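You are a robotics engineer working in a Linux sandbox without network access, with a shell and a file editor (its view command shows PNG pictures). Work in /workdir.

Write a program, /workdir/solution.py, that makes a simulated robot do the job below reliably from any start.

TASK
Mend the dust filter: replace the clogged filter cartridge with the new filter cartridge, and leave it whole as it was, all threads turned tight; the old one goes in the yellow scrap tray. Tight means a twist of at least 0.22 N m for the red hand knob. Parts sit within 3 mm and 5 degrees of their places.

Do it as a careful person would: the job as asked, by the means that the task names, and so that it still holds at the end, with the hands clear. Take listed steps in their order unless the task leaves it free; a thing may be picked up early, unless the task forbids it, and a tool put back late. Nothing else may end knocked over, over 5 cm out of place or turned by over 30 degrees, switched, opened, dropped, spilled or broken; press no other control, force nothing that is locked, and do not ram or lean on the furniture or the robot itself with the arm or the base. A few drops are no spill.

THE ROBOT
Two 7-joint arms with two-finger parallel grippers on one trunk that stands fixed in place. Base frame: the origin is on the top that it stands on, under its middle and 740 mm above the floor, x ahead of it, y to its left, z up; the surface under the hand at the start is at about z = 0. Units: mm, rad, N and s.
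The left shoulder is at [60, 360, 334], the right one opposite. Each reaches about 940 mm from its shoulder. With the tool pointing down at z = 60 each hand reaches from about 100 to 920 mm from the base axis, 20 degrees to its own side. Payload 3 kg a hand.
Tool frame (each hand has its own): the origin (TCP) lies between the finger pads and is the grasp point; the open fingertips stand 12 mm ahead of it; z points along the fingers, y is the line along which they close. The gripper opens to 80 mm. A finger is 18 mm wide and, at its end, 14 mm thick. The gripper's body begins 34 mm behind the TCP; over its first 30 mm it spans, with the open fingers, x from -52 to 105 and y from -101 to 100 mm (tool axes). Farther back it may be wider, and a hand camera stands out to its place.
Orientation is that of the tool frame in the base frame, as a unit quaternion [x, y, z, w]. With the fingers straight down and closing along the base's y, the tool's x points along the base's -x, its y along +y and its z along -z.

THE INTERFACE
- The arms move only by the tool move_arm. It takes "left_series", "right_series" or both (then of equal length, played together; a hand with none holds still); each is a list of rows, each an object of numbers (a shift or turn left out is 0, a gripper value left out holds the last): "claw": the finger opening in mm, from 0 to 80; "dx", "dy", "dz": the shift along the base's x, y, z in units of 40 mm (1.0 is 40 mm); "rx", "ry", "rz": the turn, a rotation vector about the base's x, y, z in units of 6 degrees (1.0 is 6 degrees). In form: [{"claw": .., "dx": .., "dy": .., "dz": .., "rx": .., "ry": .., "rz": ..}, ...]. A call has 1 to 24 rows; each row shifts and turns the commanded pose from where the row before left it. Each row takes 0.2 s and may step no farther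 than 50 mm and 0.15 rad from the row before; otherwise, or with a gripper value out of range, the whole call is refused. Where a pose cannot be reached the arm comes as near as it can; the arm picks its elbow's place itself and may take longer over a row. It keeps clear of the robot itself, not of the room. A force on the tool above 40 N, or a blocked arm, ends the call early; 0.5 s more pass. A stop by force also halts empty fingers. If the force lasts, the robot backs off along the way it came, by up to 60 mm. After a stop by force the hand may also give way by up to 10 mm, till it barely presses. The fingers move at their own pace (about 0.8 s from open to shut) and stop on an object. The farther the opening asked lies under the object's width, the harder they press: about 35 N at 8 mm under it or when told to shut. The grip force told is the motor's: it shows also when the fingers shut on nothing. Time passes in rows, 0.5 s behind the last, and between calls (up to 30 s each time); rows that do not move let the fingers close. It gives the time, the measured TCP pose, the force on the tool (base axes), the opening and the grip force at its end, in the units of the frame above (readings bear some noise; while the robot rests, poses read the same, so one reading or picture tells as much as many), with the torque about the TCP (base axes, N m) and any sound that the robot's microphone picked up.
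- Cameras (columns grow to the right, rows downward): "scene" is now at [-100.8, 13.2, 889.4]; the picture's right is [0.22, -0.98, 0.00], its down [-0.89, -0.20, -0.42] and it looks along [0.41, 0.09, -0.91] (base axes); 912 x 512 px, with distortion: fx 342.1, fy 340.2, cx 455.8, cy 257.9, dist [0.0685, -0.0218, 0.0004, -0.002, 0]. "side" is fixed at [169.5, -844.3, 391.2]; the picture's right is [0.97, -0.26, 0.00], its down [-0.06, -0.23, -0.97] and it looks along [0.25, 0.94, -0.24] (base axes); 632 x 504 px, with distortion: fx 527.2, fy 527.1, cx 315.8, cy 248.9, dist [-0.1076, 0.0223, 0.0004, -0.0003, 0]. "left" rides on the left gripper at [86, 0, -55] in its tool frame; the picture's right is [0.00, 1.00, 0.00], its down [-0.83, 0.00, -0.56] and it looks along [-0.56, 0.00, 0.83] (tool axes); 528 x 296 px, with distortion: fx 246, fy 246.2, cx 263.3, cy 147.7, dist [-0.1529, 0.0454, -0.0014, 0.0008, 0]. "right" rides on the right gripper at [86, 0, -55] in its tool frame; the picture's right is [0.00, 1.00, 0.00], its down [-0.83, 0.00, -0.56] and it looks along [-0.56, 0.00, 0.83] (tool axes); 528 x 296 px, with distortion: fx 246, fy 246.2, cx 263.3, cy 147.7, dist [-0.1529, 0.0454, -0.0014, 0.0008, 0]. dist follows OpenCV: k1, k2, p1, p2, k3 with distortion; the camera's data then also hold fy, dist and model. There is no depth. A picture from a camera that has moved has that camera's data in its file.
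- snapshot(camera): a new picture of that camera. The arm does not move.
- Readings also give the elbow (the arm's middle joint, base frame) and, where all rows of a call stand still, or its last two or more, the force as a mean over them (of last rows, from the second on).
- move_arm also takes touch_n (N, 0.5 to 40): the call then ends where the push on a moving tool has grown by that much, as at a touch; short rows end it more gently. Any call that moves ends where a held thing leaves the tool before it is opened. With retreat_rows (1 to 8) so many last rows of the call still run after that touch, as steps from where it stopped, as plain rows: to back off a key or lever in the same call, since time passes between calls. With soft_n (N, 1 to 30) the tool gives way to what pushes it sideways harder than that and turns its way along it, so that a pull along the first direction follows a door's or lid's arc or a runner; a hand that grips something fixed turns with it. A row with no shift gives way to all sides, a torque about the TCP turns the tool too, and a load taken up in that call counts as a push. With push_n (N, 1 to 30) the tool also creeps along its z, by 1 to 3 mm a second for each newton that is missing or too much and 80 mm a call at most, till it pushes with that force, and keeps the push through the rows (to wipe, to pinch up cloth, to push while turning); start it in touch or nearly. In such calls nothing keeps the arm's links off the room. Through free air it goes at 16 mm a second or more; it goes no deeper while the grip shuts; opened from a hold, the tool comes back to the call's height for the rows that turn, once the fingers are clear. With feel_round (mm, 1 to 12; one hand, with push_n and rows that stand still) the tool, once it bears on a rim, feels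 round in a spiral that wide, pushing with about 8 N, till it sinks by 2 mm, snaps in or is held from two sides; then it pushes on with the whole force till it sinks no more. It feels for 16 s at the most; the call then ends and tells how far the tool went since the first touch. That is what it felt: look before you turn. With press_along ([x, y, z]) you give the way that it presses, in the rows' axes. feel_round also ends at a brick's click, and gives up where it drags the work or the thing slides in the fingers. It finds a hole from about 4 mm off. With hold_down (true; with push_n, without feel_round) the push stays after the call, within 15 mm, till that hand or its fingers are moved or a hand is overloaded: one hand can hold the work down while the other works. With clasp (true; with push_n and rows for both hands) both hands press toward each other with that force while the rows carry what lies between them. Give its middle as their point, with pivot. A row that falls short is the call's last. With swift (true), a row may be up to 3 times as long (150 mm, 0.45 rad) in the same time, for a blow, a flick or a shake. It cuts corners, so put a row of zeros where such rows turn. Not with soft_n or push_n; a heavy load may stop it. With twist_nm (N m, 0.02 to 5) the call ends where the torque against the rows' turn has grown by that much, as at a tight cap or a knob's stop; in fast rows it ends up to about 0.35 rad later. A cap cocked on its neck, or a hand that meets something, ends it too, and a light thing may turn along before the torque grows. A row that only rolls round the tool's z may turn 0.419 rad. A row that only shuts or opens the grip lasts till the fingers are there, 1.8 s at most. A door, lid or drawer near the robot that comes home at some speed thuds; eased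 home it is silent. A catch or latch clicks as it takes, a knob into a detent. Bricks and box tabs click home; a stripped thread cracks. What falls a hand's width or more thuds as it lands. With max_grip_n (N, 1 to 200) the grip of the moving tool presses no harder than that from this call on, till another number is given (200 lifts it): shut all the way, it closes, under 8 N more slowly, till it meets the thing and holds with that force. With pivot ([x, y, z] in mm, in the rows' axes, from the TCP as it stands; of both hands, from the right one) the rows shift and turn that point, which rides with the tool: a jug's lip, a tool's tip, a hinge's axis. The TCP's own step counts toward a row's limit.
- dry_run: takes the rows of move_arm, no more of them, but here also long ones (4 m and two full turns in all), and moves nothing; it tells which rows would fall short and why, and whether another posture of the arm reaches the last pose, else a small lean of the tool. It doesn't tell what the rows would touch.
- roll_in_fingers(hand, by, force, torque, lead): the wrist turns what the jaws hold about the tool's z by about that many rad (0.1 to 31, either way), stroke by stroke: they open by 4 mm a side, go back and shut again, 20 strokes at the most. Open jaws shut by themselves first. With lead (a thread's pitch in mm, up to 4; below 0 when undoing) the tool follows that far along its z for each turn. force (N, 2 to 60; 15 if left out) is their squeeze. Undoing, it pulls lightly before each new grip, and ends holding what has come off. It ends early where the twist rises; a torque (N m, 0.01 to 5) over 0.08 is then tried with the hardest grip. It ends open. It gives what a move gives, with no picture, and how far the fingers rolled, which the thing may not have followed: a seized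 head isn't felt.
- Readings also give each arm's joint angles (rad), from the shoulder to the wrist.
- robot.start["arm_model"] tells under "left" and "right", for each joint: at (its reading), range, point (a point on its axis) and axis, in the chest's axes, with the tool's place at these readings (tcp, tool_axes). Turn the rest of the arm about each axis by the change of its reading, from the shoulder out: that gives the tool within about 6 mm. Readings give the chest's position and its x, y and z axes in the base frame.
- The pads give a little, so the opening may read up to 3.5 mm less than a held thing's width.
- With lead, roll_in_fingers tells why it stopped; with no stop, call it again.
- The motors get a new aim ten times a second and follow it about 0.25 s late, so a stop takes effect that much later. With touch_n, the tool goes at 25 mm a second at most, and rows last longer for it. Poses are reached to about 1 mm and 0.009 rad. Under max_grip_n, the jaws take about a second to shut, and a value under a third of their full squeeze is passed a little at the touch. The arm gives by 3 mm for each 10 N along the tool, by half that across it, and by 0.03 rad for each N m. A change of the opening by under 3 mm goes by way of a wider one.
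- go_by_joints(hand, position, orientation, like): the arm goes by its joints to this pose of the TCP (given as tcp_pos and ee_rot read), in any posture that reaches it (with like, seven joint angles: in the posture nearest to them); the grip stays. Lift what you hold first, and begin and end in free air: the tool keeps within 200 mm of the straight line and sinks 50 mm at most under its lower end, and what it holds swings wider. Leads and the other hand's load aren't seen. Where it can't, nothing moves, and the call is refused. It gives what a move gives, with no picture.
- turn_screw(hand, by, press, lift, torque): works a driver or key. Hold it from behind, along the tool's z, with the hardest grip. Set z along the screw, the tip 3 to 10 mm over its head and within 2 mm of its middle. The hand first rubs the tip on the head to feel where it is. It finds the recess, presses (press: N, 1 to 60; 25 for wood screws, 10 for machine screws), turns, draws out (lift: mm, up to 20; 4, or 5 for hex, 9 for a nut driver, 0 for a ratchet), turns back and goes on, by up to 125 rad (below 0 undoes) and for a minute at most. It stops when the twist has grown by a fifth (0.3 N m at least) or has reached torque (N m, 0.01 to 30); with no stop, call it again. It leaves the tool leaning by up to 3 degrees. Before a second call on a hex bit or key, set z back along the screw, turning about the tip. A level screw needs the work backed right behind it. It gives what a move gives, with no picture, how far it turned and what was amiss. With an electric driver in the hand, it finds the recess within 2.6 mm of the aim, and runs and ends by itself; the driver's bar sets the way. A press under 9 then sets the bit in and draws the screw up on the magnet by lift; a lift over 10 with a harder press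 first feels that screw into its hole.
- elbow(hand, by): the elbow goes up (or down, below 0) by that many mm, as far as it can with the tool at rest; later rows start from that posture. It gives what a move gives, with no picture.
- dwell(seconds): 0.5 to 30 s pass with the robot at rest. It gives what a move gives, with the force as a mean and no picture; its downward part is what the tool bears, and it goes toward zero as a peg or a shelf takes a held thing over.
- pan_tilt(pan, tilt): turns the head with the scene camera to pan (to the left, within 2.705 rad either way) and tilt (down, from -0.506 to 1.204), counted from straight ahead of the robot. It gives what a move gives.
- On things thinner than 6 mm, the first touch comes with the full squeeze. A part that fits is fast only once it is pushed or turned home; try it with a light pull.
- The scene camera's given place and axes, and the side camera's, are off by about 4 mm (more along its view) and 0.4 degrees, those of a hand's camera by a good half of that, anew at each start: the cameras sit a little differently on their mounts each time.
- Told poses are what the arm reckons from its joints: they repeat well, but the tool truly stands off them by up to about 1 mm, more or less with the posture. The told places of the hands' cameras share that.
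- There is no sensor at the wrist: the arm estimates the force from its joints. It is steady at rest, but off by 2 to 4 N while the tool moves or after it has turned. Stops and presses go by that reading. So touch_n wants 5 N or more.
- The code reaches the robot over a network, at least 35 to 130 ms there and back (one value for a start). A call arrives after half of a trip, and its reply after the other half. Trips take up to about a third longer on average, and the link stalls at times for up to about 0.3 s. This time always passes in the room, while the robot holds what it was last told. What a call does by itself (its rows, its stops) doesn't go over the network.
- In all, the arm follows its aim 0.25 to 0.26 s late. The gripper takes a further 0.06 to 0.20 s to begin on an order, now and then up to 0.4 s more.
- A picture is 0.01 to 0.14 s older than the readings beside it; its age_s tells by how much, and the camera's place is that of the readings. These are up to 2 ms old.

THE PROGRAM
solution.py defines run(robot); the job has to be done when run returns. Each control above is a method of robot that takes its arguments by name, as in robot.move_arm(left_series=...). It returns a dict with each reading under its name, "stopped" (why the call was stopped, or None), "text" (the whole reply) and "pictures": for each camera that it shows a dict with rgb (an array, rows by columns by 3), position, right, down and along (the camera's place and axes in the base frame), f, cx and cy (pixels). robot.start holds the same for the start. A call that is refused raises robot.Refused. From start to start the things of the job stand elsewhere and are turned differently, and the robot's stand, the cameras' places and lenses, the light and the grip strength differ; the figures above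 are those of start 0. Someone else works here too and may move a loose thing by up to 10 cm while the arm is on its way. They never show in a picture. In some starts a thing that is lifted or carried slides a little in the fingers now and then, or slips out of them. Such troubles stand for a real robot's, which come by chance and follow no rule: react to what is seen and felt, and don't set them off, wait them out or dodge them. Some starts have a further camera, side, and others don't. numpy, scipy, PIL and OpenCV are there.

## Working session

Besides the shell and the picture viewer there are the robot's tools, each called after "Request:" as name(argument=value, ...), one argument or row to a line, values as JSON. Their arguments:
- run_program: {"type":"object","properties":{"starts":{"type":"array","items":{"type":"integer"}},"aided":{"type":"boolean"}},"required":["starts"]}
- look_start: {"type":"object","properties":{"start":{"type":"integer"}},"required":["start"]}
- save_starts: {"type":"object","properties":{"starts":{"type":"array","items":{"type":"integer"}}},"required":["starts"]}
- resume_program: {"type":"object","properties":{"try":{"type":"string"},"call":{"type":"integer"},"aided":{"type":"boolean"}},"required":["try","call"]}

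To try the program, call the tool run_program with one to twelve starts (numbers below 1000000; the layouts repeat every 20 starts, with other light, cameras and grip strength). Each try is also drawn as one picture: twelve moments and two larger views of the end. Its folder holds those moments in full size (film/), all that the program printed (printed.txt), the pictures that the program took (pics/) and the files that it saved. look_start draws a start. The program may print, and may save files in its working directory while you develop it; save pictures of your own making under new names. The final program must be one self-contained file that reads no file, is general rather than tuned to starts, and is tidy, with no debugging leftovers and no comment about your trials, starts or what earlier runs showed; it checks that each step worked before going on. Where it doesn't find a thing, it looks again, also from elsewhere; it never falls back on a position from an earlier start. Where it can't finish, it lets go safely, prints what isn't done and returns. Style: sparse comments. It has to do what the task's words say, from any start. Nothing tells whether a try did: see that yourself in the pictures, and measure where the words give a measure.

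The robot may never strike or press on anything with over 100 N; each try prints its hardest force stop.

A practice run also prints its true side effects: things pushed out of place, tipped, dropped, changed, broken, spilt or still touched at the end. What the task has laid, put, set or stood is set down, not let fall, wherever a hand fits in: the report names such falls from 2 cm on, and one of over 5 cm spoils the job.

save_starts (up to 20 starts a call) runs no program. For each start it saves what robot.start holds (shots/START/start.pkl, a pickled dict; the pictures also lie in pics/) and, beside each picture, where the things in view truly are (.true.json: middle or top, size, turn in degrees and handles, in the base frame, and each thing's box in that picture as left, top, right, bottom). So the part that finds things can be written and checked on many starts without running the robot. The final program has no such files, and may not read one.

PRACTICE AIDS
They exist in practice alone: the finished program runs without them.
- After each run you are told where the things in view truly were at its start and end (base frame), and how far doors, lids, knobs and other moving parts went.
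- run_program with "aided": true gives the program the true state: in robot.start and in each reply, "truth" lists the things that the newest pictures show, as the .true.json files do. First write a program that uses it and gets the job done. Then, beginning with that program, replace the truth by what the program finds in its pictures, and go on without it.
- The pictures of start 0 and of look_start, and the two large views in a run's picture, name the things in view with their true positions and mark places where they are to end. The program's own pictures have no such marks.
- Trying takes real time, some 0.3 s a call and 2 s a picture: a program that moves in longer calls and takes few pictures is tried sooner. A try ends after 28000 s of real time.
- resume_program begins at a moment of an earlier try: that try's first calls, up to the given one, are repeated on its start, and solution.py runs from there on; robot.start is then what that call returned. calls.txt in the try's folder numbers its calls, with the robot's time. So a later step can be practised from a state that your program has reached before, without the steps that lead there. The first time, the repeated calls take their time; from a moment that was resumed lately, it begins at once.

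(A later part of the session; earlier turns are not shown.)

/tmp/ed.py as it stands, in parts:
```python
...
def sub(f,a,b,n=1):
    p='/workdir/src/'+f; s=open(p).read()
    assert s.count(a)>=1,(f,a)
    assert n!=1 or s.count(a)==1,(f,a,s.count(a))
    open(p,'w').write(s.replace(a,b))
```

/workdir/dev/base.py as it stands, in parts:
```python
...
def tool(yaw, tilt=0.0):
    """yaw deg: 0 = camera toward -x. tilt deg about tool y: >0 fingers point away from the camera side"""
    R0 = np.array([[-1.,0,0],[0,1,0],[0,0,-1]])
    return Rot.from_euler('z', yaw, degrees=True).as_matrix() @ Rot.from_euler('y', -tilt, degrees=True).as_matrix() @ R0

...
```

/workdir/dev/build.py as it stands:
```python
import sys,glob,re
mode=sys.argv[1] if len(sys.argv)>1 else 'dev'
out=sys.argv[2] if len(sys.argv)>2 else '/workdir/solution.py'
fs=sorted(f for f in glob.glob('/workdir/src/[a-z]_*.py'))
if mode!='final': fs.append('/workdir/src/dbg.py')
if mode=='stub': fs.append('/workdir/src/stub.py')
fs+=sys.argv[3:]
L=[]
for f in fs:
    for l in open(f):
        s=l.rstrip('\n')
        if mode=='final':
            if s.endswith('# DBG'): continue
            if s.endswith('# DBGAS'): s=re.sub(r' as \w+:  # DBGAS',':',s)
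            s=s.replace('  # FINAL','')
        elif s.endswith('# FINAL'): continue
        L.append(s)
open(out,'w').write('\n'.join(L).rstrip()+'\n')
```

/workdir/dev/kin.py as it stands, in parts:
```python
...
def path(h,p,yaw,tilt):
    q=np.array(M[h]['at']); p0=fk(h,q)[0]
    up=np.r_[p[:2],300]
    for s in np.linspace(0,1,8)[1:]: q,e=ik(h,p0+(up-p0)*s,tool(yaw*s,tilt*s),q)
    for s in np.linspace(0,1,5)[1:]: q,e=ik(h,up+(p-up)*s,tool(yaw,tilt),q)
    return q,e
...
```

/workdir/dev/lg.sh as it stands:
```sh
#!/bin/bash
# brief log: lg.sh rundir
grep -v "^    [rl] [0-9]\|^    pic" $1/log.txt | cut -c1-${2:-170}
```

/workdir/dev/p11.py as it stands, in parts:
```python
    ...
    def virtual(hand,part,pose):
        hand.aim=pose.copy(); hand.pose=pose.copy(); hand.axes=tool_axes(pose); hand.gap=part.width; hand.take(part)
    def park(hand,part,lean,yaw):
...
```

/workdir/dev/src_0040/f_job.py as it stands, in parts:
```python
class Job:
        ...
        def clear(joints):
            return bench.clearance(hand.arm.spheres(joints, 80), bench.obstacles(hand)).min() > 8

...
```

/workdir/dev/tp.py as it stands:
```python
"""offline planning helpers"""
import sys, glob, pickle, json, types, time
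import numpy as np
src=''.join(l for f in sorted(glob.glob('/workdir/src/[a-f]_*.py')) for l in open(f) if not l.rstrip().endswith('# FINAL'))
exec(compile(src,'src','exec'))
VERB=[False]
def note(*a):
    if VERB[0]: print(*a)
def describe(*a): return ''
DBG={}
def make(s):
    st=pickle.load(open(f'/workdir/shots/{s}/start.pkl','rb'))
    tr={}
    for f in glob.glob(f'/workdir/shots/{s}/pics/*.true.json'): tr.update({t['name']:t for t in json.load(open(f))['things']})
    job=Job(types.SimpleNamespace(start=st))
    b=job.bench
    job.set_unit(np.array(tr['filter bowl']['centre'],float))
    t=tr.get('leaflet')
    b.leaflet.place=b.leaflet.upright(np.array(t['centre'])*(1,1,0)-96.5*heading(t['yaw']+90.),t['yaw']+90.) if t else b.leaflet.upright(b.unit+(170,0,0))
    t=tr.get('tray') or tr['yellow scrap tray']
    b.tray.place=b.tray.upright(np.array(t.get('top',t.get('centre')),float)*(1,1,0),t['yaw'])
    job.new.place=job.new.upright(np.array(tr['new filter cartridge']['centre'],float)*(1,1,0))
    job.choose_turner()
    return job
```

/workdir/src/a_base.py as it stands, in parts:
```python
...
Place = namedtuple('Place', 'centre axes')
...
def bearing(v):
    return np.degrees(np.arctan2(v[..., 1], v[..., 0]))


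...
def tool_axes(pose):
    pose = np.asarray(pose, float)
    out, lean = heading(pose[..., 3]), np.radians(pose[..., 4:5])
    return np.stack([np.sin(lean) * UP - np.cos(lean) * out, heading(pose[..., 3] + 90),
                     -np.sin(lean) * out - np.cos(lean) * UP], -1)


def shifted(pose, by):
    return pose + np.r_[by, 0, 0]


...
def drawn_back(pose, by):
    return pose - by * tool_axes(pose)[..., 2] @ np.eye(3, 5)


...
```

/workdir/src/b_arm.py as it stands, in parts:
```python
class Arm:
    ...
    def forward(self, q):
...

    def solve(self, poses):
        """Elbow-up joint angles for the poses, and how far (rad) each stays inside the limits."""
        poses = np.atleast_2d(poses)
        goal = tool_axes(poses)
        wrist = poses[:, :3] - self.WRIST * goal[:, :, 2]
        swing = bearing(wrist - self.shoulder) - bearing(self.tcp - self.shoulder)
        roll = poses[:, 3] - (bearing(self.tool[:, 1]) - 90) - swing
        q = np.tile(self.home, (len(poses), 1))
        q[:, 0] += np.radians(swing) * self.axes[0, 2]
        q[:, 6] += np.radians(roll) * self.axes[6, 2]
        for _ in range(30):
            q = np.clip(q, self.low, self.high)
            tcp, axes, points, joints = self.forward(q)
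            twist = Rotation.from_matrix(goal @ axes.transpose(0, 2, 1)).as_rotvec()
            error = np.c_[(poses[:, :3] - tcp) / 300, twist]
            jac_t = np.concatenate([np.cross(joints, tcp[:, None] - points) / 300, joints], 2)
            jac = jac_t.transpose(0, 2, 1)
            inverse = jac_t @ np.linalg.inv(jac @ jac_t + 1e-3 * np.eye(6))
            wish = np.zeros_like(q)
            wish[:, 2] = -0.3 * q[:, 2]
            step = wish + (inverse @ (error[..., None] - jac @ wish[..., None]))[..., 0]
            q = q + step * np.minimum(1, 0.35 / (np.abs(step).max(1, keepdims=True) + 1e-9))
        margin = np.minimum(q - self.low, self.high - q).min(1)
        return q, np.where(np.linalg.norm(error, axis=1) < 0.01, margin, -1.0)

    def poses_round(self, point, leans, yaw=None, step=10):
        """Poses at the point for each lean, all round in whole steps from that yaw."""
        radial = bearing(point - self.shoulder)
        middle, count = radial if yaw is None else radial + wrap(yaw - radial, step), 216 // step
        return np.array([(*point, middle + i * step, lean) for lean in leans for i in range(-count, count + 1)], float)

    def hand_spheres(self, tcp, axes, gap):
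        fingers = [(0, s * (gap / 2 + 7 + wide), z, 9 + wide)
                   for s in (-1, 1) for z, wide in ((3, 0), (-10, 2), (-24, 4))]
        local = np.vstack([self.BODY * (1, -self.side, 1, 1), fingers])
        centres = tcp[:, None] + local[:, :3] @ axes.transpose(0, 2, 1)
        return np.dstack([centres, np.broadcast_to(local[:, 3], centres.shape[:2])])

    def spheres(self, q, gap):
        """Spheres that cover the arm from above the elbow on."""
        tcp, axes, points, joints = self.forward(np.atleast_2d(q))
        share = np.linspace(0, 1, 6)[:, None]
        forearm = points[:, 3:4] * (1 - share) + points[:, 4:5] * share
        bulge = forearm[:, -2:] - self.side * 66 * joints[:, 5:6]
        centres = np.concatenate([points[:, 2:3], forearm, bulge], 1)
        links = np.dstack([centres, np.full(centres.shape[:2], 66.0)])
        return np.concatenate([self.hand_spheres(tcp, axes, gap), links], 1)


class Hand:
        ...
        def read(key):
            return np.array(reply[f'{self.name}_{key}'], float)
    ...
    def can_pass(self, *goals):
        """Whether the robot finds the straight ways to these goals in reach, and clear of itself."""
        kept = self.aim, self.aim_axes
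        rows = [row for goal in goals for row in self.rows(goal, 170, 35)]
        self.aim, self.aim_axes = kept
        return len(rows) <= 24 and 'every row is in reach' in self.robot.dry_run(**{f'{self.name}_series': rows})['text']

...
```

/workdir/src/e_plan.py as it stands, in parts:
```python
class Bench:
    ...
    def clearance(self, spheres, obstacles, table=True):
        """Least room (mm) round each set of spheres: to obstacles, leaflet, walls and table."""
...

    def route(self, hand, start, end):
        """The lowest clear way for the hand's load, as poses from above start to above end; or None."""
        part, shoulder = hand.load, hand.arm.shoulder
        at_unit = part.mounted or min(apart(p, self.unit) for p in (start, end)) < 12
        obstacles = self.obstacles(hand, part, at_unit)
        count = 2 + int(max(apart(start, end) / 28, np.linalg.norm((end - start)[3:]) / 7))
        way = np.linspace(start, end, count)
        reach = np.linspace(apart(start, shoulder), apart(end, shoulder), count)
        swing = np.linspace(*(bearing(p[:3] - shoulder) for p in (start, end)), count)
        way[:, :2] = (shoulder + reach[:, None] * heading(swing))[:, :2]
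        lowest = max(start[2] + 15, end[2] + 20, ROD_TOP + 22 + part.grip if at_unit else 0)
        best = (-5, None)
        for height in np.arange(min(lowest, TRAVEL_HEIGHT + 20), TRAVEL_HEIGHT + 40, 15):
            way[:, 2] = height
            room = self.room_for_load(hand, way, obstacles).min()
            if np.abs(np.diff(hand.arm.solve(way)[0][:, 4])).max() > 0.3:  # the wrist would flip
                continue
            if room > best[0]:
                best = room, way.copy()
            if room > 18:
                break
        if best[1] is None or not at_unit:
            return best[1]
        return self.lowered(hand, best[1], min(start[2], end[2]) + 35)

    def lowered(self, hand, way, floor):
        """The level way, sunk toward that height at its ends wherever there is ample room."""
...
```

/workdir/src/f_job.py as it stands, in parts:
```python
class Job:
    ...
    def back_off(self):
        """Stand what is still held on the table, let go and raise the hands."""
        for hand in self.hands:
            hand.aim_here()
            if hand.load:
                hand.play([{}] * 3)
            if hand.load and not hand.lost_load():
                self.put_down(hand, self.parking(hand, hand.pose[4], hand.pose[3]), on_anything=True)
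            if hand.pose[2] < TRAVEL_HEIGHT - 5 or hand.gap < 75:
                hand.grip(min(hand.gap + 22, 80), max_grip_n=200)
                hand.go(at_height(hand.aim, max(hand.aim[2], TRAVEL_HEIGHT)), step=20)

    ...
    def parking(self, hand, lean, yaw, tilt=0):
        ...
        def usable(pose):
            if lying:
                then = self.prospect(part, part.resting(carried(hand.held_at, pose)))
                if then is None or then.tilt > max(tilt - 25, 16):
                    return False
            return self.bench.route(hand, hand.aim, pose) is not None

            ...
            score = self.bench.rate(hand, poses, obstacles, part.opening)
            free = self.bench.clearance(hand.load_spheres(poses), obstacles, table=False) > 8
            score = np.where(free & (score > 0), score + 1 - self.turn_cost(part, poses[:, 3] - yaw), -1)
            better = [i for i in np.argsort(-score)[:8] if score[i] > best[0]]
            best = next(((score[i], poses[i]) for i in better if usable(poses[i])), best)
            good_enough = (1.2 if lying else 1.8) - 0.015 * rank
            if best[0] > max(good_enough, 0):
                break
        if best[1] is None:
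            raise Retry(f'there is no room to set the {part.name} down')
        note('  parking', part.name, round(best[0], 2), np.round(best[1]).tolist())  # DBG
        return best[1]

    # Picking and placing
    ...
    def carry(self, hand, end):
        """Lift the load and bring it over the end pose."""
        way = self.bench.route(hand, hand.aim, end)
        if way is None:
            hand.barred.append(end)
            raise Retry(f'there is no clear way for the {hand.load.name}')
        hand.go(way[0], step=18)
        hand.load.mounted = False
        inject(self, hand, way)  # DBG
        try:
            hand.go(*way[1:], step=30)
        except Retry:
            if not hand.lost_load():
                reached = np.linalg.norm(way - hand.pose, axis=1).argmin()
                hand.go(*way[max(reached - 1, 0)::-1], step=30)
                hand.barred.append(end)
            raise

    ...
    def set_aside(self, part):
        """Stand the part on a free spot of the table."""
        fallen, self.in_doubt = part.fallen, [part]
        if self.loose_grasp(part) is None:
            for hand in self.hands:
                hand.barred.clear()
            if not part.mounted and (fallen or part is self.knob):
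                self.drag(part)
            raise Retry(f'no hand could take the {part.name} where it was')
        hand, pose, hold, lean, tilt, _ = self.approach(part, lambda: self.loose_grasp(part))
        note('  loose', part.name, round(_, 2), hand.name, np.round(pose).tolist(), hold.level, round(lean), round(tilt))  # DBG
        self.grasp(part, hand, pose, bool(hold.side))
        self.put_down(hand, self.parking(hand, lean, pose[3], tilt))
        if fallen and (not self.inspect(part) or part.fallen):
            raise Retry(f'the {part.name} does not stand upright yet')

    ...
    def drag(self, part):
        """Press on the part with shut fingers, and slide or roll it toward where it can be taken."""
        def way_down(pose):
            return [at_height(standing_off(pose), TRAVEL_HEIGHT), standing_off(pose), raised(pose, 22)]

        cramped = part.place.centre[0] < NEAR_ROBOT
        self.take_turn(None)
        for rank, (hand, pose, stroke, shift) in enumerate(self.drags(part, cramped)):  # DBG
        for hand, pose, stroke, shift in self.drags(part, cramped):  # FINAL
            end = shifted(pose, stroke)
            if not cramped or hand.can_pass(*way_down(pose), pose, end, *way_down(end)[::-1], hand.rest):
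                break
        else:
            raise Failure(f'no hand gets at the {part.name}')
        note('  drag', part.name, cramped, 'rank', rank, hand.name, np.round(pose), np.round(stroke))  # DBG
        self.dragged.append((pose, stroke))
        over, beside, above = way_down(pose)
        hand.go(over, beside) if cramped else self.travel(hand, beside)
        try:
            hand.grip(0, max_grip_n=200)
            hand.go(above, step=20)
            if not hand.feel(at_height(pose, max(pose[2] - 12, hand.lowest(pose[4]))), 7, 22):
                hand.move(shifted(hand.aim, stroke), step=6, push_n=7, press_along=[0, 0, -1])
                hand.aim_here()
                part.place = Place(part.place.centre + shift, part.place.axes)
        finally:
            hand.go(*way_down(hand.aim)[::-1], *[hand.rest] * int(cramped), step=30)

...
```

```bash
cd /workdir; cat > /tmp/e.py <<'E'
import sys,re; sys.path.insert(0,'dev')
from ed import sub
s=open('src/b_arm.py').read()
a=s.index('    def solve(self, poses):'); b=s.index('    def poses_round')
s=s[:a]+'''    def step_toward(self, q, place, straighten=0.0):
        """The least step of the joints toward the tool's places, and how far off these were."""
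        tcp, axes, points, joints = self.forward(q)
        twist = Rotation.from_matrix(place.axes @ axes.transpose(0, 2, 1)).as_rotvec()
        error = np.c_[(place.centre - tcp) / 300, twist]
        jac_t = np.concatenate([np.cross(joints, tcp[:, None] - points) / 300, joints], 2)
        jac = jac_t.transpose(0, 2, 1)
        inverse = jac_t @ np.linalg.inv(jac @ jac_t + 1e-3 * np.eye(6))
        wish = np.zeros_like(q)
        wish[:, 2] = -straighten * q[:, 2]
        step = wish + (inverse @ (error[..., None] - jac @ wish[..., None]))[..., 0]
        return step * np.minimum(1, 0.35 / (np.abs(step).max(1, keepdims=True) + 1e-9)), np.linalg.norm(error, axis=1)

    def solve(self, poses):
        """Elbow-up joint angles for the poses, and how far (rad) each stays inside the limits."""
        poses = np.atleast_2d(poses)
        goal = Place(poses[:, :3], tool_axes(poses))
        swing = bearing(drawn_back(poses, self.WRIST)[:, :3] - self.shoulder) - bearing(self.tcp - self.shoulder)
        roll = poses[:, 3] - (bearing(self.tool[:, 1]) - 90) - swing
        q = np.tile(self.home, (len(poses), 1))
        q[:, 0] += np.radians(swing) * self.axes[0, 2]
        q[:, 6] += np.radians(roll) * self.axes[6, 2]
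        for _ in range(30):
            q = np.clip(q, self.low, self.high)
            step, error = self.step_toward(q, goal, 0.3)
            q = q + step
        margin = np.minimum(q - self.low, self.high - q).min(1)
        return q, np.where(error < 0.01, margin, -1.0)

    def follow(self, q, way):
        """The postures that the arm goes through when rows take it from q along these poses."""
        postures = [q[None]]
        for a, b in zip(way, way[1:]):
            for pose in np.linspace(a, b, 2 + int(np.abs((b - a) / (20, 20, 20, 4, 4)).max()))[1:]:
                step, _ = self.step_toward(postures[-1], Place(pose[:3], tool_axes(pose)))
                postures.append(np.clip(postures[-1] + step, self.low, self.high))
        return np.vstack(postures)

'''+s[b:]
open('src/b_arm.py','w').write(s)
sub('e_plan.py','''            if np.abs(np.diff(hand.arm.solve(way)[0][:, 4])).max() > 0.3:  # the wrist would flip
                continue
''','')
sub('e_plan.py','''        if best[1] is None or not at_unit:
            return best[1]
        return self.lowered(hand, best[1], min(start[2], end[2]) + 35)
''','''        if best[1] is None:
            return None
        way = self.lowered(hand, best[1], min(start[2], end[2]) + 35) if at_unit else best[1]
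        return way if self.room_for_arm(hand, [*way, end], obstacles) > -5 else None
''')
sub('e_plan.py','''    def route(self, hand, start, end):
        """The lowest clear way for the hand's load, as poses from above start to above end; or None."""
        part, shoulder = hand.load, hand.arm.shoulder
''','''    def room_for_arm(self, hand, goals, obstacles):
        """The least room round wrist and elbow on rows through these goals, in which the elbow may swing out."""
        postures = hand.arm.follow(hand.joints, [hand.aim, *goals])
        return self.clearance(hand.arm.link_spheres(postures), obstacles).min()

    def route(self, hand, end):
        """The lowest clear way for the hand's load, as poses from above it to above the end; or None."""
        part, start, shoulder = hand.load, hand.aim, hand.arm.shoulder
''')
sub('f_job.py','route(hand, hand.aim, pose)','route(hand, pose)')
sub('f_job.py','route(hand, hand.aim, end)','route(hand, end)')
sub('b_arm.py','''    def spheres(self, q, gap):
        """Spheres that cover the arm from above the elbow on."""
        tcp, axes, points, joints = self.forward(np.atleast_2d(q))
''','''    def link_spheres(self, q):
        _, _, points, joints = self.forward(q)
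''')
sub('b_arm.py','''        links = np.dstack([centres, np.full(centres.shape[:2], 66.0)])
        return np.concatenate([self.hand_spheres(tcp, axes, gap), links], 1)
''','''        return np.dstack([centres, np.full(centres.shape[:2], 66.0)])

    def spheres(self, q, gap):
        """Spheres that cover the arm from above the elbow on."""
        return np.concatenate([self.hand_spheres(*self.forward(q)[:2], gap), self.link_spheres(q)], 1)
''')
sub('f_job.py','''            end = shifted(pose, stroke)
            if not cramped or hand.can_pass(*way_down(pose), pose, end, *way_down(end)[::-1], hand.rest):
                break
''','''            end = shifted(pose, stroke)
            way = [*way_down(pose), pose, end, *way_down(end)[::-1], hand.rest]
            obstacles = self.bench.obstacles(hand, part, cramped=True)
            if not cramped or self.bench.room_for_arm(hand, way, obstacles) > 8 and hand.can_pass(*way):
                break
''')
sub('f_job.py','''        self.dragged.append((pose, stroke))
''','''        self.dragged.append((pose, stroke))
        hand.barred.append(pose)  # stays barred unless the drag goes through
''')
sub('f_job.py','''            for hand in self.hands:
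                hand.barred.clear()
            if not part.mounted and (fallen or part is self.knob):
                self.drag(part)
''','''            if not part.mounted and (fallen or part is self.knob):
                self.drag(part)
            for hand in self.hands:
                hand.barred.clear()
''')
E
python3 /tmp/e.py; grep -n "\.spheres(" src/*.py | grep arm
sed -i 's/hand.gap=part.width; hand.take(part)/hand.joints=hand.arm.solve(pose)[0][0]; hand.gap=part.width; hand.take(part)/' dev/p11.py
(python3 dev/p11.py 0 10 > /tmp/n1 &  python3 dev/p11.py 10 20 > /tmp/n2; wait; diff <(cat /tmp/o1 /tmp/o2 | sed 's/ [0-9]*s$//') <(cat /tmp/n1 /tmp/n2| sed 's/ [0-9]*s$//'))
cat > /tmp/a.py <<'E'
import sys; sys.path.insert(0,'dev')
from tp import *
np.set_printoptions(precision=2,suppress=True,linewidth=150)
job=make(16); h=job.hands[1]; b=job.bench; b.leaflet_width=420
h.joints=h.arm.solve(h.rest)[0][0]; h.aim=h.rest.astype(float)
t=time.time()
print(b.room_for_arm(h,[np.array([57.2,174.6,330.5,-152.4,54.1])],b.obstacles(h,cramped=True)),time.time()-t)
q=np.array([[1.3,-1.0,0.8,2.8,-0.2,1.7,-1.0]]); print(h.arm.link_spheres(q)[0], b.unit)
job=make(14); h=job.hands[1]; b=job.bench; b.leaflet_width=420
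h.joints=np.array([0.2,0.2,0.1,2.8,0.7,0.9,0.1]); h.aim=np.array([243,237,45,28,46.])
print(b.room_for_arm(h,[np.array([368.3,193.8,44.8,-158.8,-17.4])],b.obstacles(h)))
q=np.array([[-0.7,0.5,1.0,2.7,-0.5,0.5,-2.1]]); print(h.arm.link_spheres(q)[0], b.unit, h.arm.follow(h.joints,[h.aim,np.array([368.3,193.8,44.8,-158.8,-17.4])])[-1])
E
python3 /tmp/a.py
```

```text
src/b_arm.py:112:        self.rest_spheres = self.arm.spheres(self.arm.solve(self.rest)[0], 80)[0]
src/e_plan.py:70:        room = self.clearance(hand.arm.spheres(q, gap), obstacles).reshape(2, -1).min(0) - least_room
src/e_plan.py:101:            spheres = hand.arm.spheres(np.linspace(a, b, 20).reshape(-1, 7), 80)
src/e_plan.py:118:        room = np.minimum(self.clearance(hand.arm.spheres(q, hand.load.width), obstacles),
src/f_job.py:331:                needed += list(plan[0].arm.spheres(plan[0].arm.solve(np.array(plan[1:]))[0], 80))
-78.30071779618386 0.014456748962402344
[[ -11.16  616.32  504.68   66.  ]
 [ -59.84  570.59  553.08   66.  ]
 [ -69.17  493.5   541.15   66.  ]
 [ -78.49  416.42  529.22   66.  ]
 [ -87.82  339.33  517.29   66.  ]
 [ -97.15  262.25  505.36   66.  ]
 [-106.47  185.16  493.43   66.  ]
 [-138.99  277.64  456.7    66.  ]
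 [-148.32  200.55  444.77   66.  ]] [327.  12.   0.]
-28.392358828183163
[[175.74 457.49 611.42  66.  ]
 [250.39 429.61 590.14  66.  ]
 [270.7  394.21 523.02  66.  ]
 [291.01 358.82 455.9   66.  ]
 [311.32 323.43 388.78  66.  ]
 [331.62 288.04 321.66  66.  ]
 [351.93 252.65 254.54  66.  ]
 [288.24 242.03 340.57  66.  ]
 [308.55 206.64 273.45  66.  ]] [277. -88.   0.] [-0.74  0.48  0.97  2.7  -0.49  0.48 -2.07]
```

```bash
cd /workdir; python3 dev/build.py dev solution.py dev/inj4.py; python3 -c "import ast;ast.parse(open('solution.py').read())"
```

```text
(no output)
```

Request:
run_program(
  starts=[6,10,13,18,0,1,3,4,5,16],
  aided=true,
)

```text
start 6: the program ran to its end; ended at 1192 s after 760 calls; force stops 4, the hardest at 40 N; side effects: none; picture: runs/037_start6/film.png
truly, at the start (base frame, mm): new filter cartridge middle [243.0, -328.0, 38.0], turned -129.0 degrees; filter bowl middle [277.0, -38.0, 94.0], turned -90.0 degrees; red hand knob middle [277.0, -39.0, 160.0], turned -90.0 degrees; clogged filter cartridge middle [277.0, -38.0, 78.0], turned -90.0 degrees; tray top [292.0, 247.0, 4.0], turned -88.0 degrees; leaflet middle [552.0, -62.0, 133.0], turned -91.0 degrees
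truly, at the end (base frame, mm): new filter cartridge middle [277.0, -38.0, 78.0], turned -129.0 degrees; filter bowl middle [277.0, -39.0, 94.0], turned -90.0 degrees; red hand knob middle [157.0, 102.0, 12.0], turned 148.0 degrees; clogged filter cartridge middle [293.0, 250.0, 42.0], turned -99.0 degrees; tray top [292.0, 247.0, 4.0], turned -88.0 degrees; yellow scrap tray middle [292.0, 247.0, 18.0], turned -88.0 degrees
Trying again: the knob slipped out of the fingers.
Trying again: the knob was lost while undoing it.
Trying again: the knob was lost while undoing it.
Trying again: the knob was lost while undoing it.
Trying again: the knob slipped out of the fingers (injected).
Trying again: no hand could take the knob where it was.
Trying again: the left hand did not get through.
Trying again: no hand could take the knob where it was.
Trying again: no hand gets at the knob.
Trying again: the knob is not as it was left.
Trying again: the knob is not as it was left.
Trying again: no hand gets at the knob.
Trying again: no hand gets at the knob.
Trying again: the knob is not as it was left.
Trying again: the knob is not as it was left.
Trying again: no hand gets at the knob.
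Trying again: no hand gets at the knob.
Trying again: the knob is not as it was left.
Trying again: no hand gets at the knob.
Trying again: the knob is not as it was left.
Trying again: the knob is not as it was left.
Stopped: it went wrong too often. Not done: screw the knob on and tighten it; clear the hands.

start 10: the program ran to its end; ended at 928 s after 503 calls; force stops 0; side effects: none; picture: runs/037_start10/film.png
truly, at the start (base frame, mm): new filter cartridge middle [97.0, -99.0, 38.0], turned 117.0 degrees; filter bowl middle [227.0, -38.0, 94.0], turned -90.0 degrees; red hand knob middle [227.0, -39.0, 160.0], turned -90.0 degrees; clogged filter cartridge middle [227.0, -38.0, 78.0], turned -90.0 degrees; tray top [296.0, 260.0, 4.0], turned -75.0 degrees; leaflet middle [495.0, -80.0, 133.0], turned -89.0 degrees; yellow scrap tray middle [296.0, 260.0, 18.0], turned -75.0 degrees
truly, at the end (base frame, mm): new filter cartridge middle [228.0, -38.0, 78.0], turned 120.0 degrees; filter bowl middle [228.0, -38.0, 94.0], turned 99.0 degrees; red hand knob middle [226.0, -38.0, 160.0], turned -158.0 degrees; clogged filter cartridge middle [297.0, 263.0, 42.0], turned -49.0 degrees; tray top [296.0, 260.0, 4.0], turned -75.0 degrees; yellow scrap tray middle [296.0, 260.0, 18.0], turned -75.0 degrees
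Trying again: the bowl slipped out of the fingers (injected).
Trying again: no hand could take the bowl where it was.
Trying again: no hand could take the bowl where it was.
Trying again: no hand could take the bowl where it was.
Trying again: no hand could take the bowl where it was.
Trying again: no hand could take the bowl where it was.
Trying again: the bowl slipped out of the fingers.
The knob is tight: it bore 0.51 N m.
The filter is mended.
927.7

start 13: the program ran to its end; ended at 661 s after 416 calls; force stops 0; side effects: none; picture: runs/037_start13/film.png
truly, at the start (base frame, mm): new filter cartridge middle [265.0, -215.0, 38.0], turned 87.0 degrees; filter bowl middle [327.0, -88.0, 94.0], turned -90.0 degrees; red hand knob middle [327.0, -89.0, 160.0], turned -90.0 degrees; clogged filter cartridge middle [327.0, -88.0, 78.0], turned -90.0 degrees; tray top [232.0, 179.0, 4.0], turned -83.0 degrees; leaflet middle [614.0, -76.0, 133.0], turned -89.0 degrees
truly, at the end (base frame, mm): new filter cartridge middle [328.0, -88.0, 78.0], turned 101.0 degrees; filter bowl middle [327.0, -87.0, 94.0], turned -90.0 degrees; red hand knob middle [326.0, -88.0, 160.0], turned 177.0 degrees; clogged filter cartridge middle [235.0, 180.0, 42.0], turned -117.0 degrees; tray top [232.0, 179.0, 4.0], turned -83.0 degrees
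Trying again: the knob slipped out of the fingers (injected).
Trying again: the clogged cartridge slipped out of the fingers.
Trying again: the knob does not stand upright yet.
The knob is tight: it bore 0.58 N m.
The filter is mended.
660.9

start 18: the program ran to its end; ended at 289 s after 142 calls; force stops 0; side effects: none; picture: runs/037_start18/film.png
truly, at the start (base frame, mm): new filter cartridge middle [230.0, -248.0, 38.0], turned -138.0 degrees; filter bowl middle [227.0, -38.0, 94.0], turned -90.0 degrees; red hand knob middle [227.0, -39.0, 160.0], turned -90.0 degrees; clogged filter cartridge middle [227.0, -38.0, 78.0], turned -90.0 degrees; tray top [267.0, 237.0, 4.0], turned -73.0 degrees; leaflet middle [503.0, -58.0, 133.0], turned -87.0 degrees
truly, at the end (base frame, mm): new filter cartridge middle [230.0, -248.0, 38.0], turned -138.0 degrees; filter bowl middle [125.0, 48.0, 54.0], turned -73.0 degrees; red hand knob middle [346.0, -77.0, 12.0], turned 107.0 degrees; clogged filter cartridge middle [270.0, 238.0, 42.0], turned -99.0 degrees; tray top [267.0, 237.0, 4.0], turned -73.0 degrees; yellow scrap tray middle [267.0, 237.0, 18.0], turned -73.0 degrees; leaflet middle [503.0, -58.0, 133.0], turned -87.0 degrees
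Trying again: the bowl slipped out of the fingers (injected).
Trying again: there is no clear way for the left hand.
Trying again: there is no clear way for the left hand.
Trying again: there is no clear way for the left hand.
Trying again: there is no clear way for the left hand.
Trying again: there is no clear way for the left hand.
Trying again: there is no clear way for the left hand.
Trying again: there is no clear way for the left hand.
Trying again: there is no clear way for the left hand.
Trying again: there is no clear way for the left hand.
Trying again: there is no clear way for the left hand.
Trying again: there is no clear way for the left hand.
Trying again: there is no clear way for the left hand.
Trying again: there is no clear way for the left hand.
Trying again: there is no clear way for the left hand.
Trying again: there is no clear way for the left hand.
Trying again: there is no clear way for the left hand.
Stopped: it went wrong too often. Not done: clear the way; fit the new cartridge; put the bowl back; screw the knob on and tighten it; clear the hands.

start 0: the program ran to its end; ended at 535 s after 301 calls; force stops 0; side effects: none; picture: runs/037_start0/film.png
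truly, at the start (base frame, mm): new filter cartridge middle [254.0, -293.0, 38.0], turned -88.0 degrees; filter bowl middle [327.0, 12.0, 94.0], turned -90.0 degrees; red hand knob middle [327.0, 11.0, 160.0], turned -90.0 degrees; clogged filter cartridge middle [327.0, 12.0, 78.0], turned -90.0 degrees; tray top [316.0, 268.0, 4.0], turned -107.0 degrees; leaflet middle [608.0, -29.0, 133.0], turned -91.0 degrees
truly, at the end (base frame, mm): new filter cartridge middle [327.0, 12.0, 78.0], turned -79.0 degrees; filter bowl middle [327.0, 13.0, 94.0], turned -90.0 degrees; red hand knob middle [328.0, 12.0, 160.0], turned 14.0 degrees; clogged filter cartridge middle [316.0, 269.0, 42.0], turned -75.0 degrees; tray top [316.0, 268.0, 4.0], turned -107.0 degrees; yellow scrap tray middle [316.0, 268.0, 18.0], turned -107.0 degrees
Trying again: the clogged cartridge slipped out of the fingers.
Trying again: the knob is not as it was left.
The knob is tight: it bore 0.51 N m.
The filter is mended.
535.4

start 1: the program ran to its end; ended at 650 s after 440 calls; force stops 0; side effects: none; picture: runs/037_start1/film.png
truly, at the start (base frame, mm): new filter cartridge middle [278.0, -199.0, 38.0], turned 142.0 degrees; filter bowl middle [327.0, -88.0, 94.0], turned -90.0 degrees; red hand knob middle [327.0, -89.0, 160.0], turned -90.0 degrees; clogged filter cartridge middle [327.0, -88.0, 78.0], turned -90.0 degrees; tray top [180.0, 151.0, 4.0], turned -62.0 degrees; leaflet middle [600.0, -138.0, 133.0], turned -94.0 degrees
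truly, at the end (base frame, mm): new filter cartridge middle [278.0, -199.0, 38.0], turned 142.0 degrees; filter bowl middle [187.0, -108.0, 54.0], turned -90.0 degrees; red hand knob middle [207.0, -8.0, 12.0], turned 177.0 degrees; clogged filter cartridge middle [42.0, 104.0, 38.0], turned 163.0 degrees; tray top [180.0, 151.0, 4.0], turned -62.0 degrees
Trying again: the clogged cartridge slipped out of the fingers (injected).
Trying again: no hand could take the clogged cartridge where it was.
Trying again: no hand could take the clogged cartridge where it was.
Trying again: no hand could take the clogged cartridge where it was.
Trying again: no hand could take the clogged cartridge where it was.
Trying again: no hand could take the clogged cartridge where it was.
Trying again: no hand could take the clogged cartridge where it was.
Trying again: no hand could take the clogged cartridge where it was.
Trying again: no hand could take the clogged cartridge where it was.
Trying again: no hand could take the clogged cartridge where it was.
Trying again: no hand could take the clogged cartridge where it was.
Trying again: no hand could take the clogged cartridge where it was.
Trying again: no hand could take the clogged cartridge where it was.
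Trying again: no hand could take the clogged cartridge where it was.
Trying again: no hand could take the clogged cartridge where it was.
Trying again: no hand could take the clogged cartridge where it was.
Stopped: it went wrong too often. Not done: put the clogged cartridge in the tray; clear the way; fit the new cartridge; put the bowl back; screw the knob on and tighten it; clear the hands.

start 3: the program ran to its end; ended at 608 s after 334 calls; force stops 0; side effects: none; picture: runs/037_start3/film.png
truly, at the start (base frame, mm): new filter cartridge middle [193.0, -229.0, 38.0], turned 124.0 degrees; filter bowl middle [277.0, -88.0, 94.0], turned -90.0 degrees; red hand knob middle [277.0, -89.0, 160.0], turned -90.0 degrees; clogged filter cartridge middle [277.0, -88.0, 78.0], turned -90.0 degrees; tray top [139.0, 177.0, 4.0], turned -52.0 degrees; leaflet middle [531.0, -177.0, 133.0], turned -95.0 degrees
truly, at the end (base frame, mm): new filter cartridge middle [277.0, -88.0, 78.0], turned 160.0 degrees; filter bowl middle [277.0, -87.0, 94.0], turned 82.0 degrees; red hand knob middle [276.0, -89.0, 160.0], turned -128.0 degrees; clogged filter cartridge middle [140.0, 177.0, 42.0], turned -140.0 degrees; tray top [139.0, 177.0, 4.0], turned -52.0 degrees; leaflet middle [531.0, -177.0, 133.0], turned -95.0 degrees
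Trying again: the bowl slipped out of the fingers (injected).
Trying again: the new cartridge slipped out of the fingers.
Trying again: the bowl is not as it was left.
The knob is tight: it bore 0.40 N m.
The filter is mended.
607.5

start 4: the program ran to its end; ended at 626 s after 354 calls; force stops 0; side effects: none; picture: runs/037_start4/film.png
truly, at the start (base frame, mm): new filter cartridge middle [247.0, -203.0, 38.0], turned 90.0 degrees; filter bowl middle [277.0, 12.0, 94.0], turned -90.0 degrees; red hand knob middle [277.0, 11.0, 160.0], turned -90.0 degrees; clogged filter cartridge middle [277.0, 12.0, 78.0], turned -90.0 degrees; tray top [127.0, 155.0, 4.0], turned -95.0 degrees; leaflet middle [550.0, 111.0, 133.0], turned -93.0 degrees
truly, at the end (base frame, mm): new filter cartridge middle [277.0, 12.0, 78.0], turned 90.0 degrees; filter bowl middle [277.0, 12.0, 94.0], turned -90.0 degrees; red hand knob middle [278.0, 12.0, 160.0], turned -20.0 degrees; clogged filter cartridge middle [131.0, 155.0, 42.0], turned -110.0 degrees; tray top [127.0, 155.0, 4.0], turned -95.0 degrees
Trying again: the knob slipped out of the fingers.
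Trying again: the knob does not stand upright yet.
Trying again: the knob does not stand upright yet.
The knob is tight: it bore 0.66 N m.
The filter is mended.
626.4

start 5: the program ran to its end; ended at 484 s after 283 calls; force stops 0; side effects: none; picture: runs/037_start5/film.png
truly, at the start (base frame, mm): new filter cartridge middle [208.0, -281.0, 38.0], turned 143.0 degrees; filter bowl middle [327.0, -88.0, 94.0], turned -90.0 degrees; red hand knob middle [327.0, -89.0, 160.0], turned -90.0 degrees; clogged filter cartridge middle [327.0, -88.0, 78.0], turned -90.0 degrees; tray top [249.0, 175.0, 4.0], turned -118.0 degrees; leaflet middle [577.0, -199.0, 133.0], turned -91.0 degrees
truly, at the end (base frame, mm): new filter cartridge middle [327.0, -88.0, 78.0], turned -117.0 degrees; filter bowl middle [327.0, -88.0, 94.0], turned -90.0 degrees; red hand knob middle [327.0, -89.0, 160.0], turned -104.0 degrees; clogged filter cartridge middle [253.0, 176.0, 42.0], turned -100.0 degrees; tray top [249.0, 175.0, 4.0], turned -118.0 degrees; leaflet middle [577.0, -199.0, 133.0], turned -91.0 degrees; yellow scrap tray middle [249.0, 175.0, 18.0], turned -118.0 degrees
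Trying again: the new cartridge slipped out of the fingers (injected).
The knob is tight: it bore 0.49 N m.
The filter is mended.
484.2

start 16: the program ran to its end; ended at 384 s after 271 calls; force stops 1, the hardest at 48 N; side effects: none; picture: runs/037_start16/film.png
truly, at the start (base frame, mm): new filter cartridge middle [217.0, -249.0, 38.0], turned 114.0 degrees; filter bowl middle [327.0, 12.0, 94.0], turned -90.0 degrees; red hand knob middle [327.0, 11.0, 160.0], turned -90.0 degrees; clogged filter cartridge middle [327.0, 12.0, 78.0], turned -90.0 degrees; tray top [403.0, 328.0, 4.0], turned -63.0 degrees; leaflet middle [583.0, -77.0, 133.0], turned -98.0 degrees; yellow scrap tray middle [403.0, 328.0, 18.0], turned -63.0 degrees
truly, at the end (base frame, mm): new filter cartridge middle [327.0, 12.0, 78.0], turned 114.0 degrees; filter bowl middle [328.0, 12.0, 94.0], turned -85.0 degrees; red hand knob middle [-44.0, 68.0, 20.0], turned 136.0 degrees; clogged filter cartridge middle [404.0, 329.0, 42.0], turned -91.0 degrees; tray top [403.0, 328.0, 4.0], turned -63.0 degrees; yellow scrap tray middle [403.0, 328.0, 18.0], turned -63.0 degrees
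Trying again: the knob slipped out of the fingers (injected).
Trying again: the bowl slipped out of the fingers.
Stopped: no hand gets at the knob. Not done: screw the knob on and tighten it; clear the hands.
```

```bash
cd /workdir; python3 dev/build.py final; echo == 6; grep -n -B9 -A2 "RETRY the knob was lost" runs/037_start6/log.txt | head -44 | cut -c1-260; dev/lg.sh runs/037_start6 150 | grep -A16 -m1 "no hand gets at the knob"
```

```text
== 6
105-  stance knob [276.3, -38.3, 168.0] slant 0 spin -7 fit 0.76 ERR [-0.5, -0.3, 0.0] tilt 0 dspin 0
106-  askew knob [276.6, -37.9, 166.5] slant 0 spin -7 fit 0.80 ERR [-0.2, 0.1, -1.5] tilt 0 dspin 0
107-    r 169.4 [277.4, -38.1, 206.9, 11.3, 0.2] e [-0.1, -0.0, -0.1, -0.1, 0.2] F [-0.5, -1.5, 0.9] T -0.08 g 80.0 q [0.6, -0.3, 0.4, 2.7, 0.2, 0.7, 0.6]   
108-    pic 17 right stroke knob
109-  knob [277.5, -38.1, 167.8] slant 0 spin 63 fit 0.75 ERR [0.7, -0.0, -0.2] tilt 0 dspin 0
110-    r 170.4 [277.1, -37.8, 207.1, 28.0, 0.1] e [-0.4, 0.3, 0.1, 0.3, 0.1] F [-0.4, -1.6, -0.3] T -0.01 g 63.1 q [0.6, -0.3, 0.4, 2.7, 0.2, 0.7, 0.4]   
111-    r 172.5 [277.3, -38.5, 169.7, 27.8, 0.1] e [-0.2, -0.4, 0.2, 0.0, 0.1] F [-1.0, 1.3, 0.4] T 0.04 g 63.1 q [0.6, -0.2, 0.4, 2.8, 0.1, 0.6, 0.4] {'touch_n': 10}  
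112-    r 174.2 [277.1, -38.1, 169.8, 27.8, 0.1] e [-0.4, -0.0, 0.3, 0.0, 0.1] F [-0.1, 0.8, 0.7] T 0.12 g 41.6 q [0.6, -0.2, 0.4, 2.8, 0.1, 0.6, 0.4] {'max_grip_n': 200}  
113-    r 175.8 [275.7, -38.2, 170.3, 120.4, 0.0] e [-1.8, -0.1, -3.8, -87.3, 0.0] F [-2.5, 1.4, -0.8] T -0.4 g 39.5 q [0.8, -0.2, 0.2, 2.8, 0.1, 0.6, -1.2]  stopped in row 6 (right hand): the force on the tool passed its limit at 40 N (the reading 
114:RETRY the knob was lost while undoing it 175.8 156.2
115-    r 177.0 [275.7, -38.2, 170.3, 120.9, 0.0] e [0.0, 0.0, 0.0, 0.5, 0.0] F [-1.9, 1.5, -1.1] T -0.06 g 61.5 q [0.8, -0.2, 0.2, 2.8, 0.1, 0.6, -1.2] {'max_grip_n': 200}  
116-    r 179.0 [275.3, -38.6, 299.0, 120.9, 0.0] e [-0.4, -0.4, -1.0, 0.5, 0.0] F [-2.3, 2.3, -1.9] T 0.02 g 61.5 q [0.8, -0.5, 0.2, 2.6, 0.1, 1.0, -1.2]   
--
133-  stance knob [276.1, -38.2, 168.0] slant 0 spin -5 fit 0.75 ERR [-0.7, -0.2, 0.0] tilt 0 dspin 0
134-  askew knob [276.6, -37.6, 166.2] slant 0 spin -6 fit 0.80 ERR [-0.2, 0.4, -1.8] tilt 0 dspin 0
135-    r 203.7 [277.5, -38.0, 207.6, 11.1, 0.2] e [-0.0, 0.1, 0.6, -0.2, 0.2] F [1.4, 1.1, 0.6] T 0.09 g 79.6 q [0.6, -0.3, 0.4, 2.7, 0.2, 0.7, 0.6]   
136-    pic 23 right stroke knob
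137-  knob [277.5, -38.1, 167.6] slant 0 spin -6 fit 0.75 ERR [0.7, -0.0, -0.4] tilt 0 dspin 0
138-    r 205.2 [278.1, -38.7, 207.0, -6.1, 0.1] e [0.6, -0.6, 0.0, -0.0, 0.1] F [0.6, 0.2, 1.3] T 0.18 g 62.5 q [0.6, -0.3, 0.4, 2.7, 0.2, 0.7, 0.9]   
139-    r 207.3 [277.3, -37.9, 169.2, -6.1, 0.1] e [-0.2, 0.2, -0.2, -0.0, 0.1] F [0.2, 0.2, 0.3] T -0.07 g 62.5 q [0.5, -0.2, 0.5, 2.8, 0.2, 0.6, 1.0] {'touch_n': 10}  
140-    r 208.9 [277.3, -38.0, 169.1, -6.1, 0.1] e [-0.2, 0.1, -0.3, -0.0, 0.1] F [0.2, 0.2, 0.5] T -0.07 g 41.6 q [0.5, -0.2, 0.5, 2.8, 0.2, 0.6, 1.0] {'max_grip_n': 200}  
141-    r 210.9 [276.0, -37.9, 169.9, 115.2, -0.2] e [-1.5, 0.2, -4.1, -58.8, -0.2] F [-2.5, 2.1, -2.3] T -0.2 g 40.4 q [0.8, -0.2, 0.2, 2.8, 0.1, 0.6, -1.1]  stopped in row 7 (right hand): the force on the tool passed its limit at 40 N (the reading 
142:RETRY the knob was lost while undoing it 210.9 189.7
143-    r 211.9 [276.0, -37.9, 169.8, 115.2, -0.2] e [0.0, 0.0, -0.1, 0.0, 0.0] F [-2.6, 1.7, -2.5] T -0.21 g 62.3 q [0.8, -0.2, 0.2, 2.8, 0.1, 0.6, -1.1] {'max_grip_n': 200}  
144-    r 213.8 [275.7, -38.6, 300.0, 115.2, -0.2] e [-0.3, -0.7, 0.0, 0.0, 0.0] F [-3.9, 1.2, -2.9] T -0.25 g 62.3 q [0.8, -0.5, 0.2, 2.6, 0.1, 1.0, -1.1]   
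--
162-  askew knob [276.9, -38.0, 166.3] slant 0 spin -6 fit 0.80 ERR [0.1, 0.0, -1.7] tilt 0 dspin 0
163-    r 237.8 [277.6, -38.4, 207.6, 11.0, 0.1] e [0.1, -0.3, 0.6, -0.3, 0.1] F [0.6, 0.3, -1.1] T -0.13 g 80.0 q [0.6, -0.3, 0.4, 2.7, 0.2, 0.7, 0.7]   
164-    pic 29 right stroke knob
165-  knob [277.5, -38.1, 167.6] slant 0 spin -5 fit 0.74 ERR [0.7, -0.0, -0.4] tilt 0 dspin 0
166-    r 239.3 [277.8, -38.5, 207.2, -6.0, 0.0] e [0.3, -0.4, 0.2, -0.3, 0.0] F [1.8, -1.2, 0.0] T -0.27 g 63.1 q [0.5, -0.3, 0.5, 2.7, 0.2, 0.7, 0.9]   
167-    r 241.4 [277.5, -38.8, 169.2, -6.0, 0.0] e [-0.0, -0.7, -0.2, -0.3, 0.0] F [-1.7, 1.8, 0.3] T 0.19 g 63.1 q [0.5, -0.2, 0.5, 2.8, 0.2, 0.6, 1.0] {'touch_n': 10}  
168-    r 242.2 [277.8, -37.8, 169.2, -6.0, 0.0] e [0.3, -0.1, -0.2, -0.3, 0.0] F [-2.1, 1.3, -0.5] T 0.1 g 63.1 q [0.5, -0.2, 0.5, 2.8, 0.2, 0.6, 1.0]   
169-    r 243.9 [277.8, -38.1, 169.2, -6.0, 0.0] e [0.3, -0.4, -0.2, -0.3, 0.0] F [-2.3, 1.2, -0.1] T 0.11 g 41.6 q [0.5, -0.2, 0.5, 2.8, 0.2, 0.6, 1.0] {'max_grip_n': 200}  
170-    r 245.6 [278.1, -36.5, 170.7, 88.5, -0.0] e [0.6, 1.2, -3.4, -85.8, -0.0] F [-5.0, 3.3, -2.8] T -0.3 g 40.0 q [0.7, -0.2, 0.3, 2.8, 0.1, 0.6, -0.6]  stopped in row 6 (right hand): the force on the tool passed its limit at 40 N (the reading 
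171:RETRY the knob was lost while undoing it 245.6 224.7
172-    r 246.6 [278.1, -36.5, 170.7, 89.2, -0.1] e [0.0, 0.0, 0.0, 0.6, -0.1] F [-5.1, 2.4, -2.5] T 0.18 g 62.0 q [0.7, -0.2, 0.3, 2.8, 0.1, 0.6, -0.6] {'max_grip_n': 200}  
173-    r 248.5 [277.9, -37.2, 300.8, 89.2, -0.1] e [-0.2, -0.7, 0.8, 0.6, -0.1] F [-3.3, 2.0, -1.9] T 0.16 g 62.0 q [0.7, -0.5, 0.2, 2.6, 0.1, 1.0, -0.7]   
RETRY no hand gets at the knob 637.3 577.6
  sighted knob [154.8, 103.2, 12.0] slant 0 spin 78 fit 0.61 ERR [-3.0, 0.8, 0.0] tilt 0 dspin 3
  stance knob [157.7, 102.7, 12.0] slant 180 spin -140 fit 0.75 ERR [-0.2, 0.2, 0.0] tilt 0 dspin 0
  askew knob [157.5, 102.3, 15.2] slant 176 spin -139 fit 0.79 ERR [-0.3, -0.1, 3.2] tilt 0 dspin 1
  locate knob [149.6, 102.3, 12.0] slant 180 spin -69 fit 0.51 ERR [-8.2, -0.1, 0.0] tilt 0 dspin 0
RETRY the knob is not as it was left 671.5 652.1
  sighted knob [154.7, 102.9, 12.0] slant 0 spin 75 fit 0.62 ERR [-3.1, 0.5, 0.0] tilt 0 dspin 0
  stance knob [157.6, 102.8, 12.0] slant 180 spin -141 fit 0.75 ERR [-0.2, 0.4, 0.0] tilt 0 dspin 0
  askew knob [157.4, 102.2, 15.8] slant 177 spin -142 fit 0.79 ERR [-0.4, -0.2, 3.8] tilt 0 dspin -1
  locate knob [149.0, 103.1, 12.0] slant 180 spin -69 fit 0.51 ERR [-8.8, 0.7, 0.0] tilt 0 dspin 0
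RETRY the knob is not as it was left 707.4 688.1
  sighted knob [158.0, 97.1, 16.0] slant 44 spin 161 fit 0.61 ERR [0.2, -5.4, 4.0] tilt 0 dspin 14
  stance knob [157.1, 101.9, 12.0] slant 0 spin 75 fit 0.79 ERR [-0.7, -0.6, 0.0] tilt 0 dspin 0
  askew knob [157.3, 102.6, 8.7] slant 1 spin 75 fit 0.88 ERR [-0.6, 0.2, -3.3] tilt 0 dspin 0
  plan knob 0 None
  locate knob [157.4, 102.4, 12.0] slant 0 spin 75 fit 0.91 ERR [-0.5, -0.0, 0.0] tilt 0 dspin 0
  pinpoint knob [157.5, 102.3, 12.0] slant 0 spin 75 fit 0.91 ERR [-0.3, -0.1, 0.0] tilt 0 dspin 0
```

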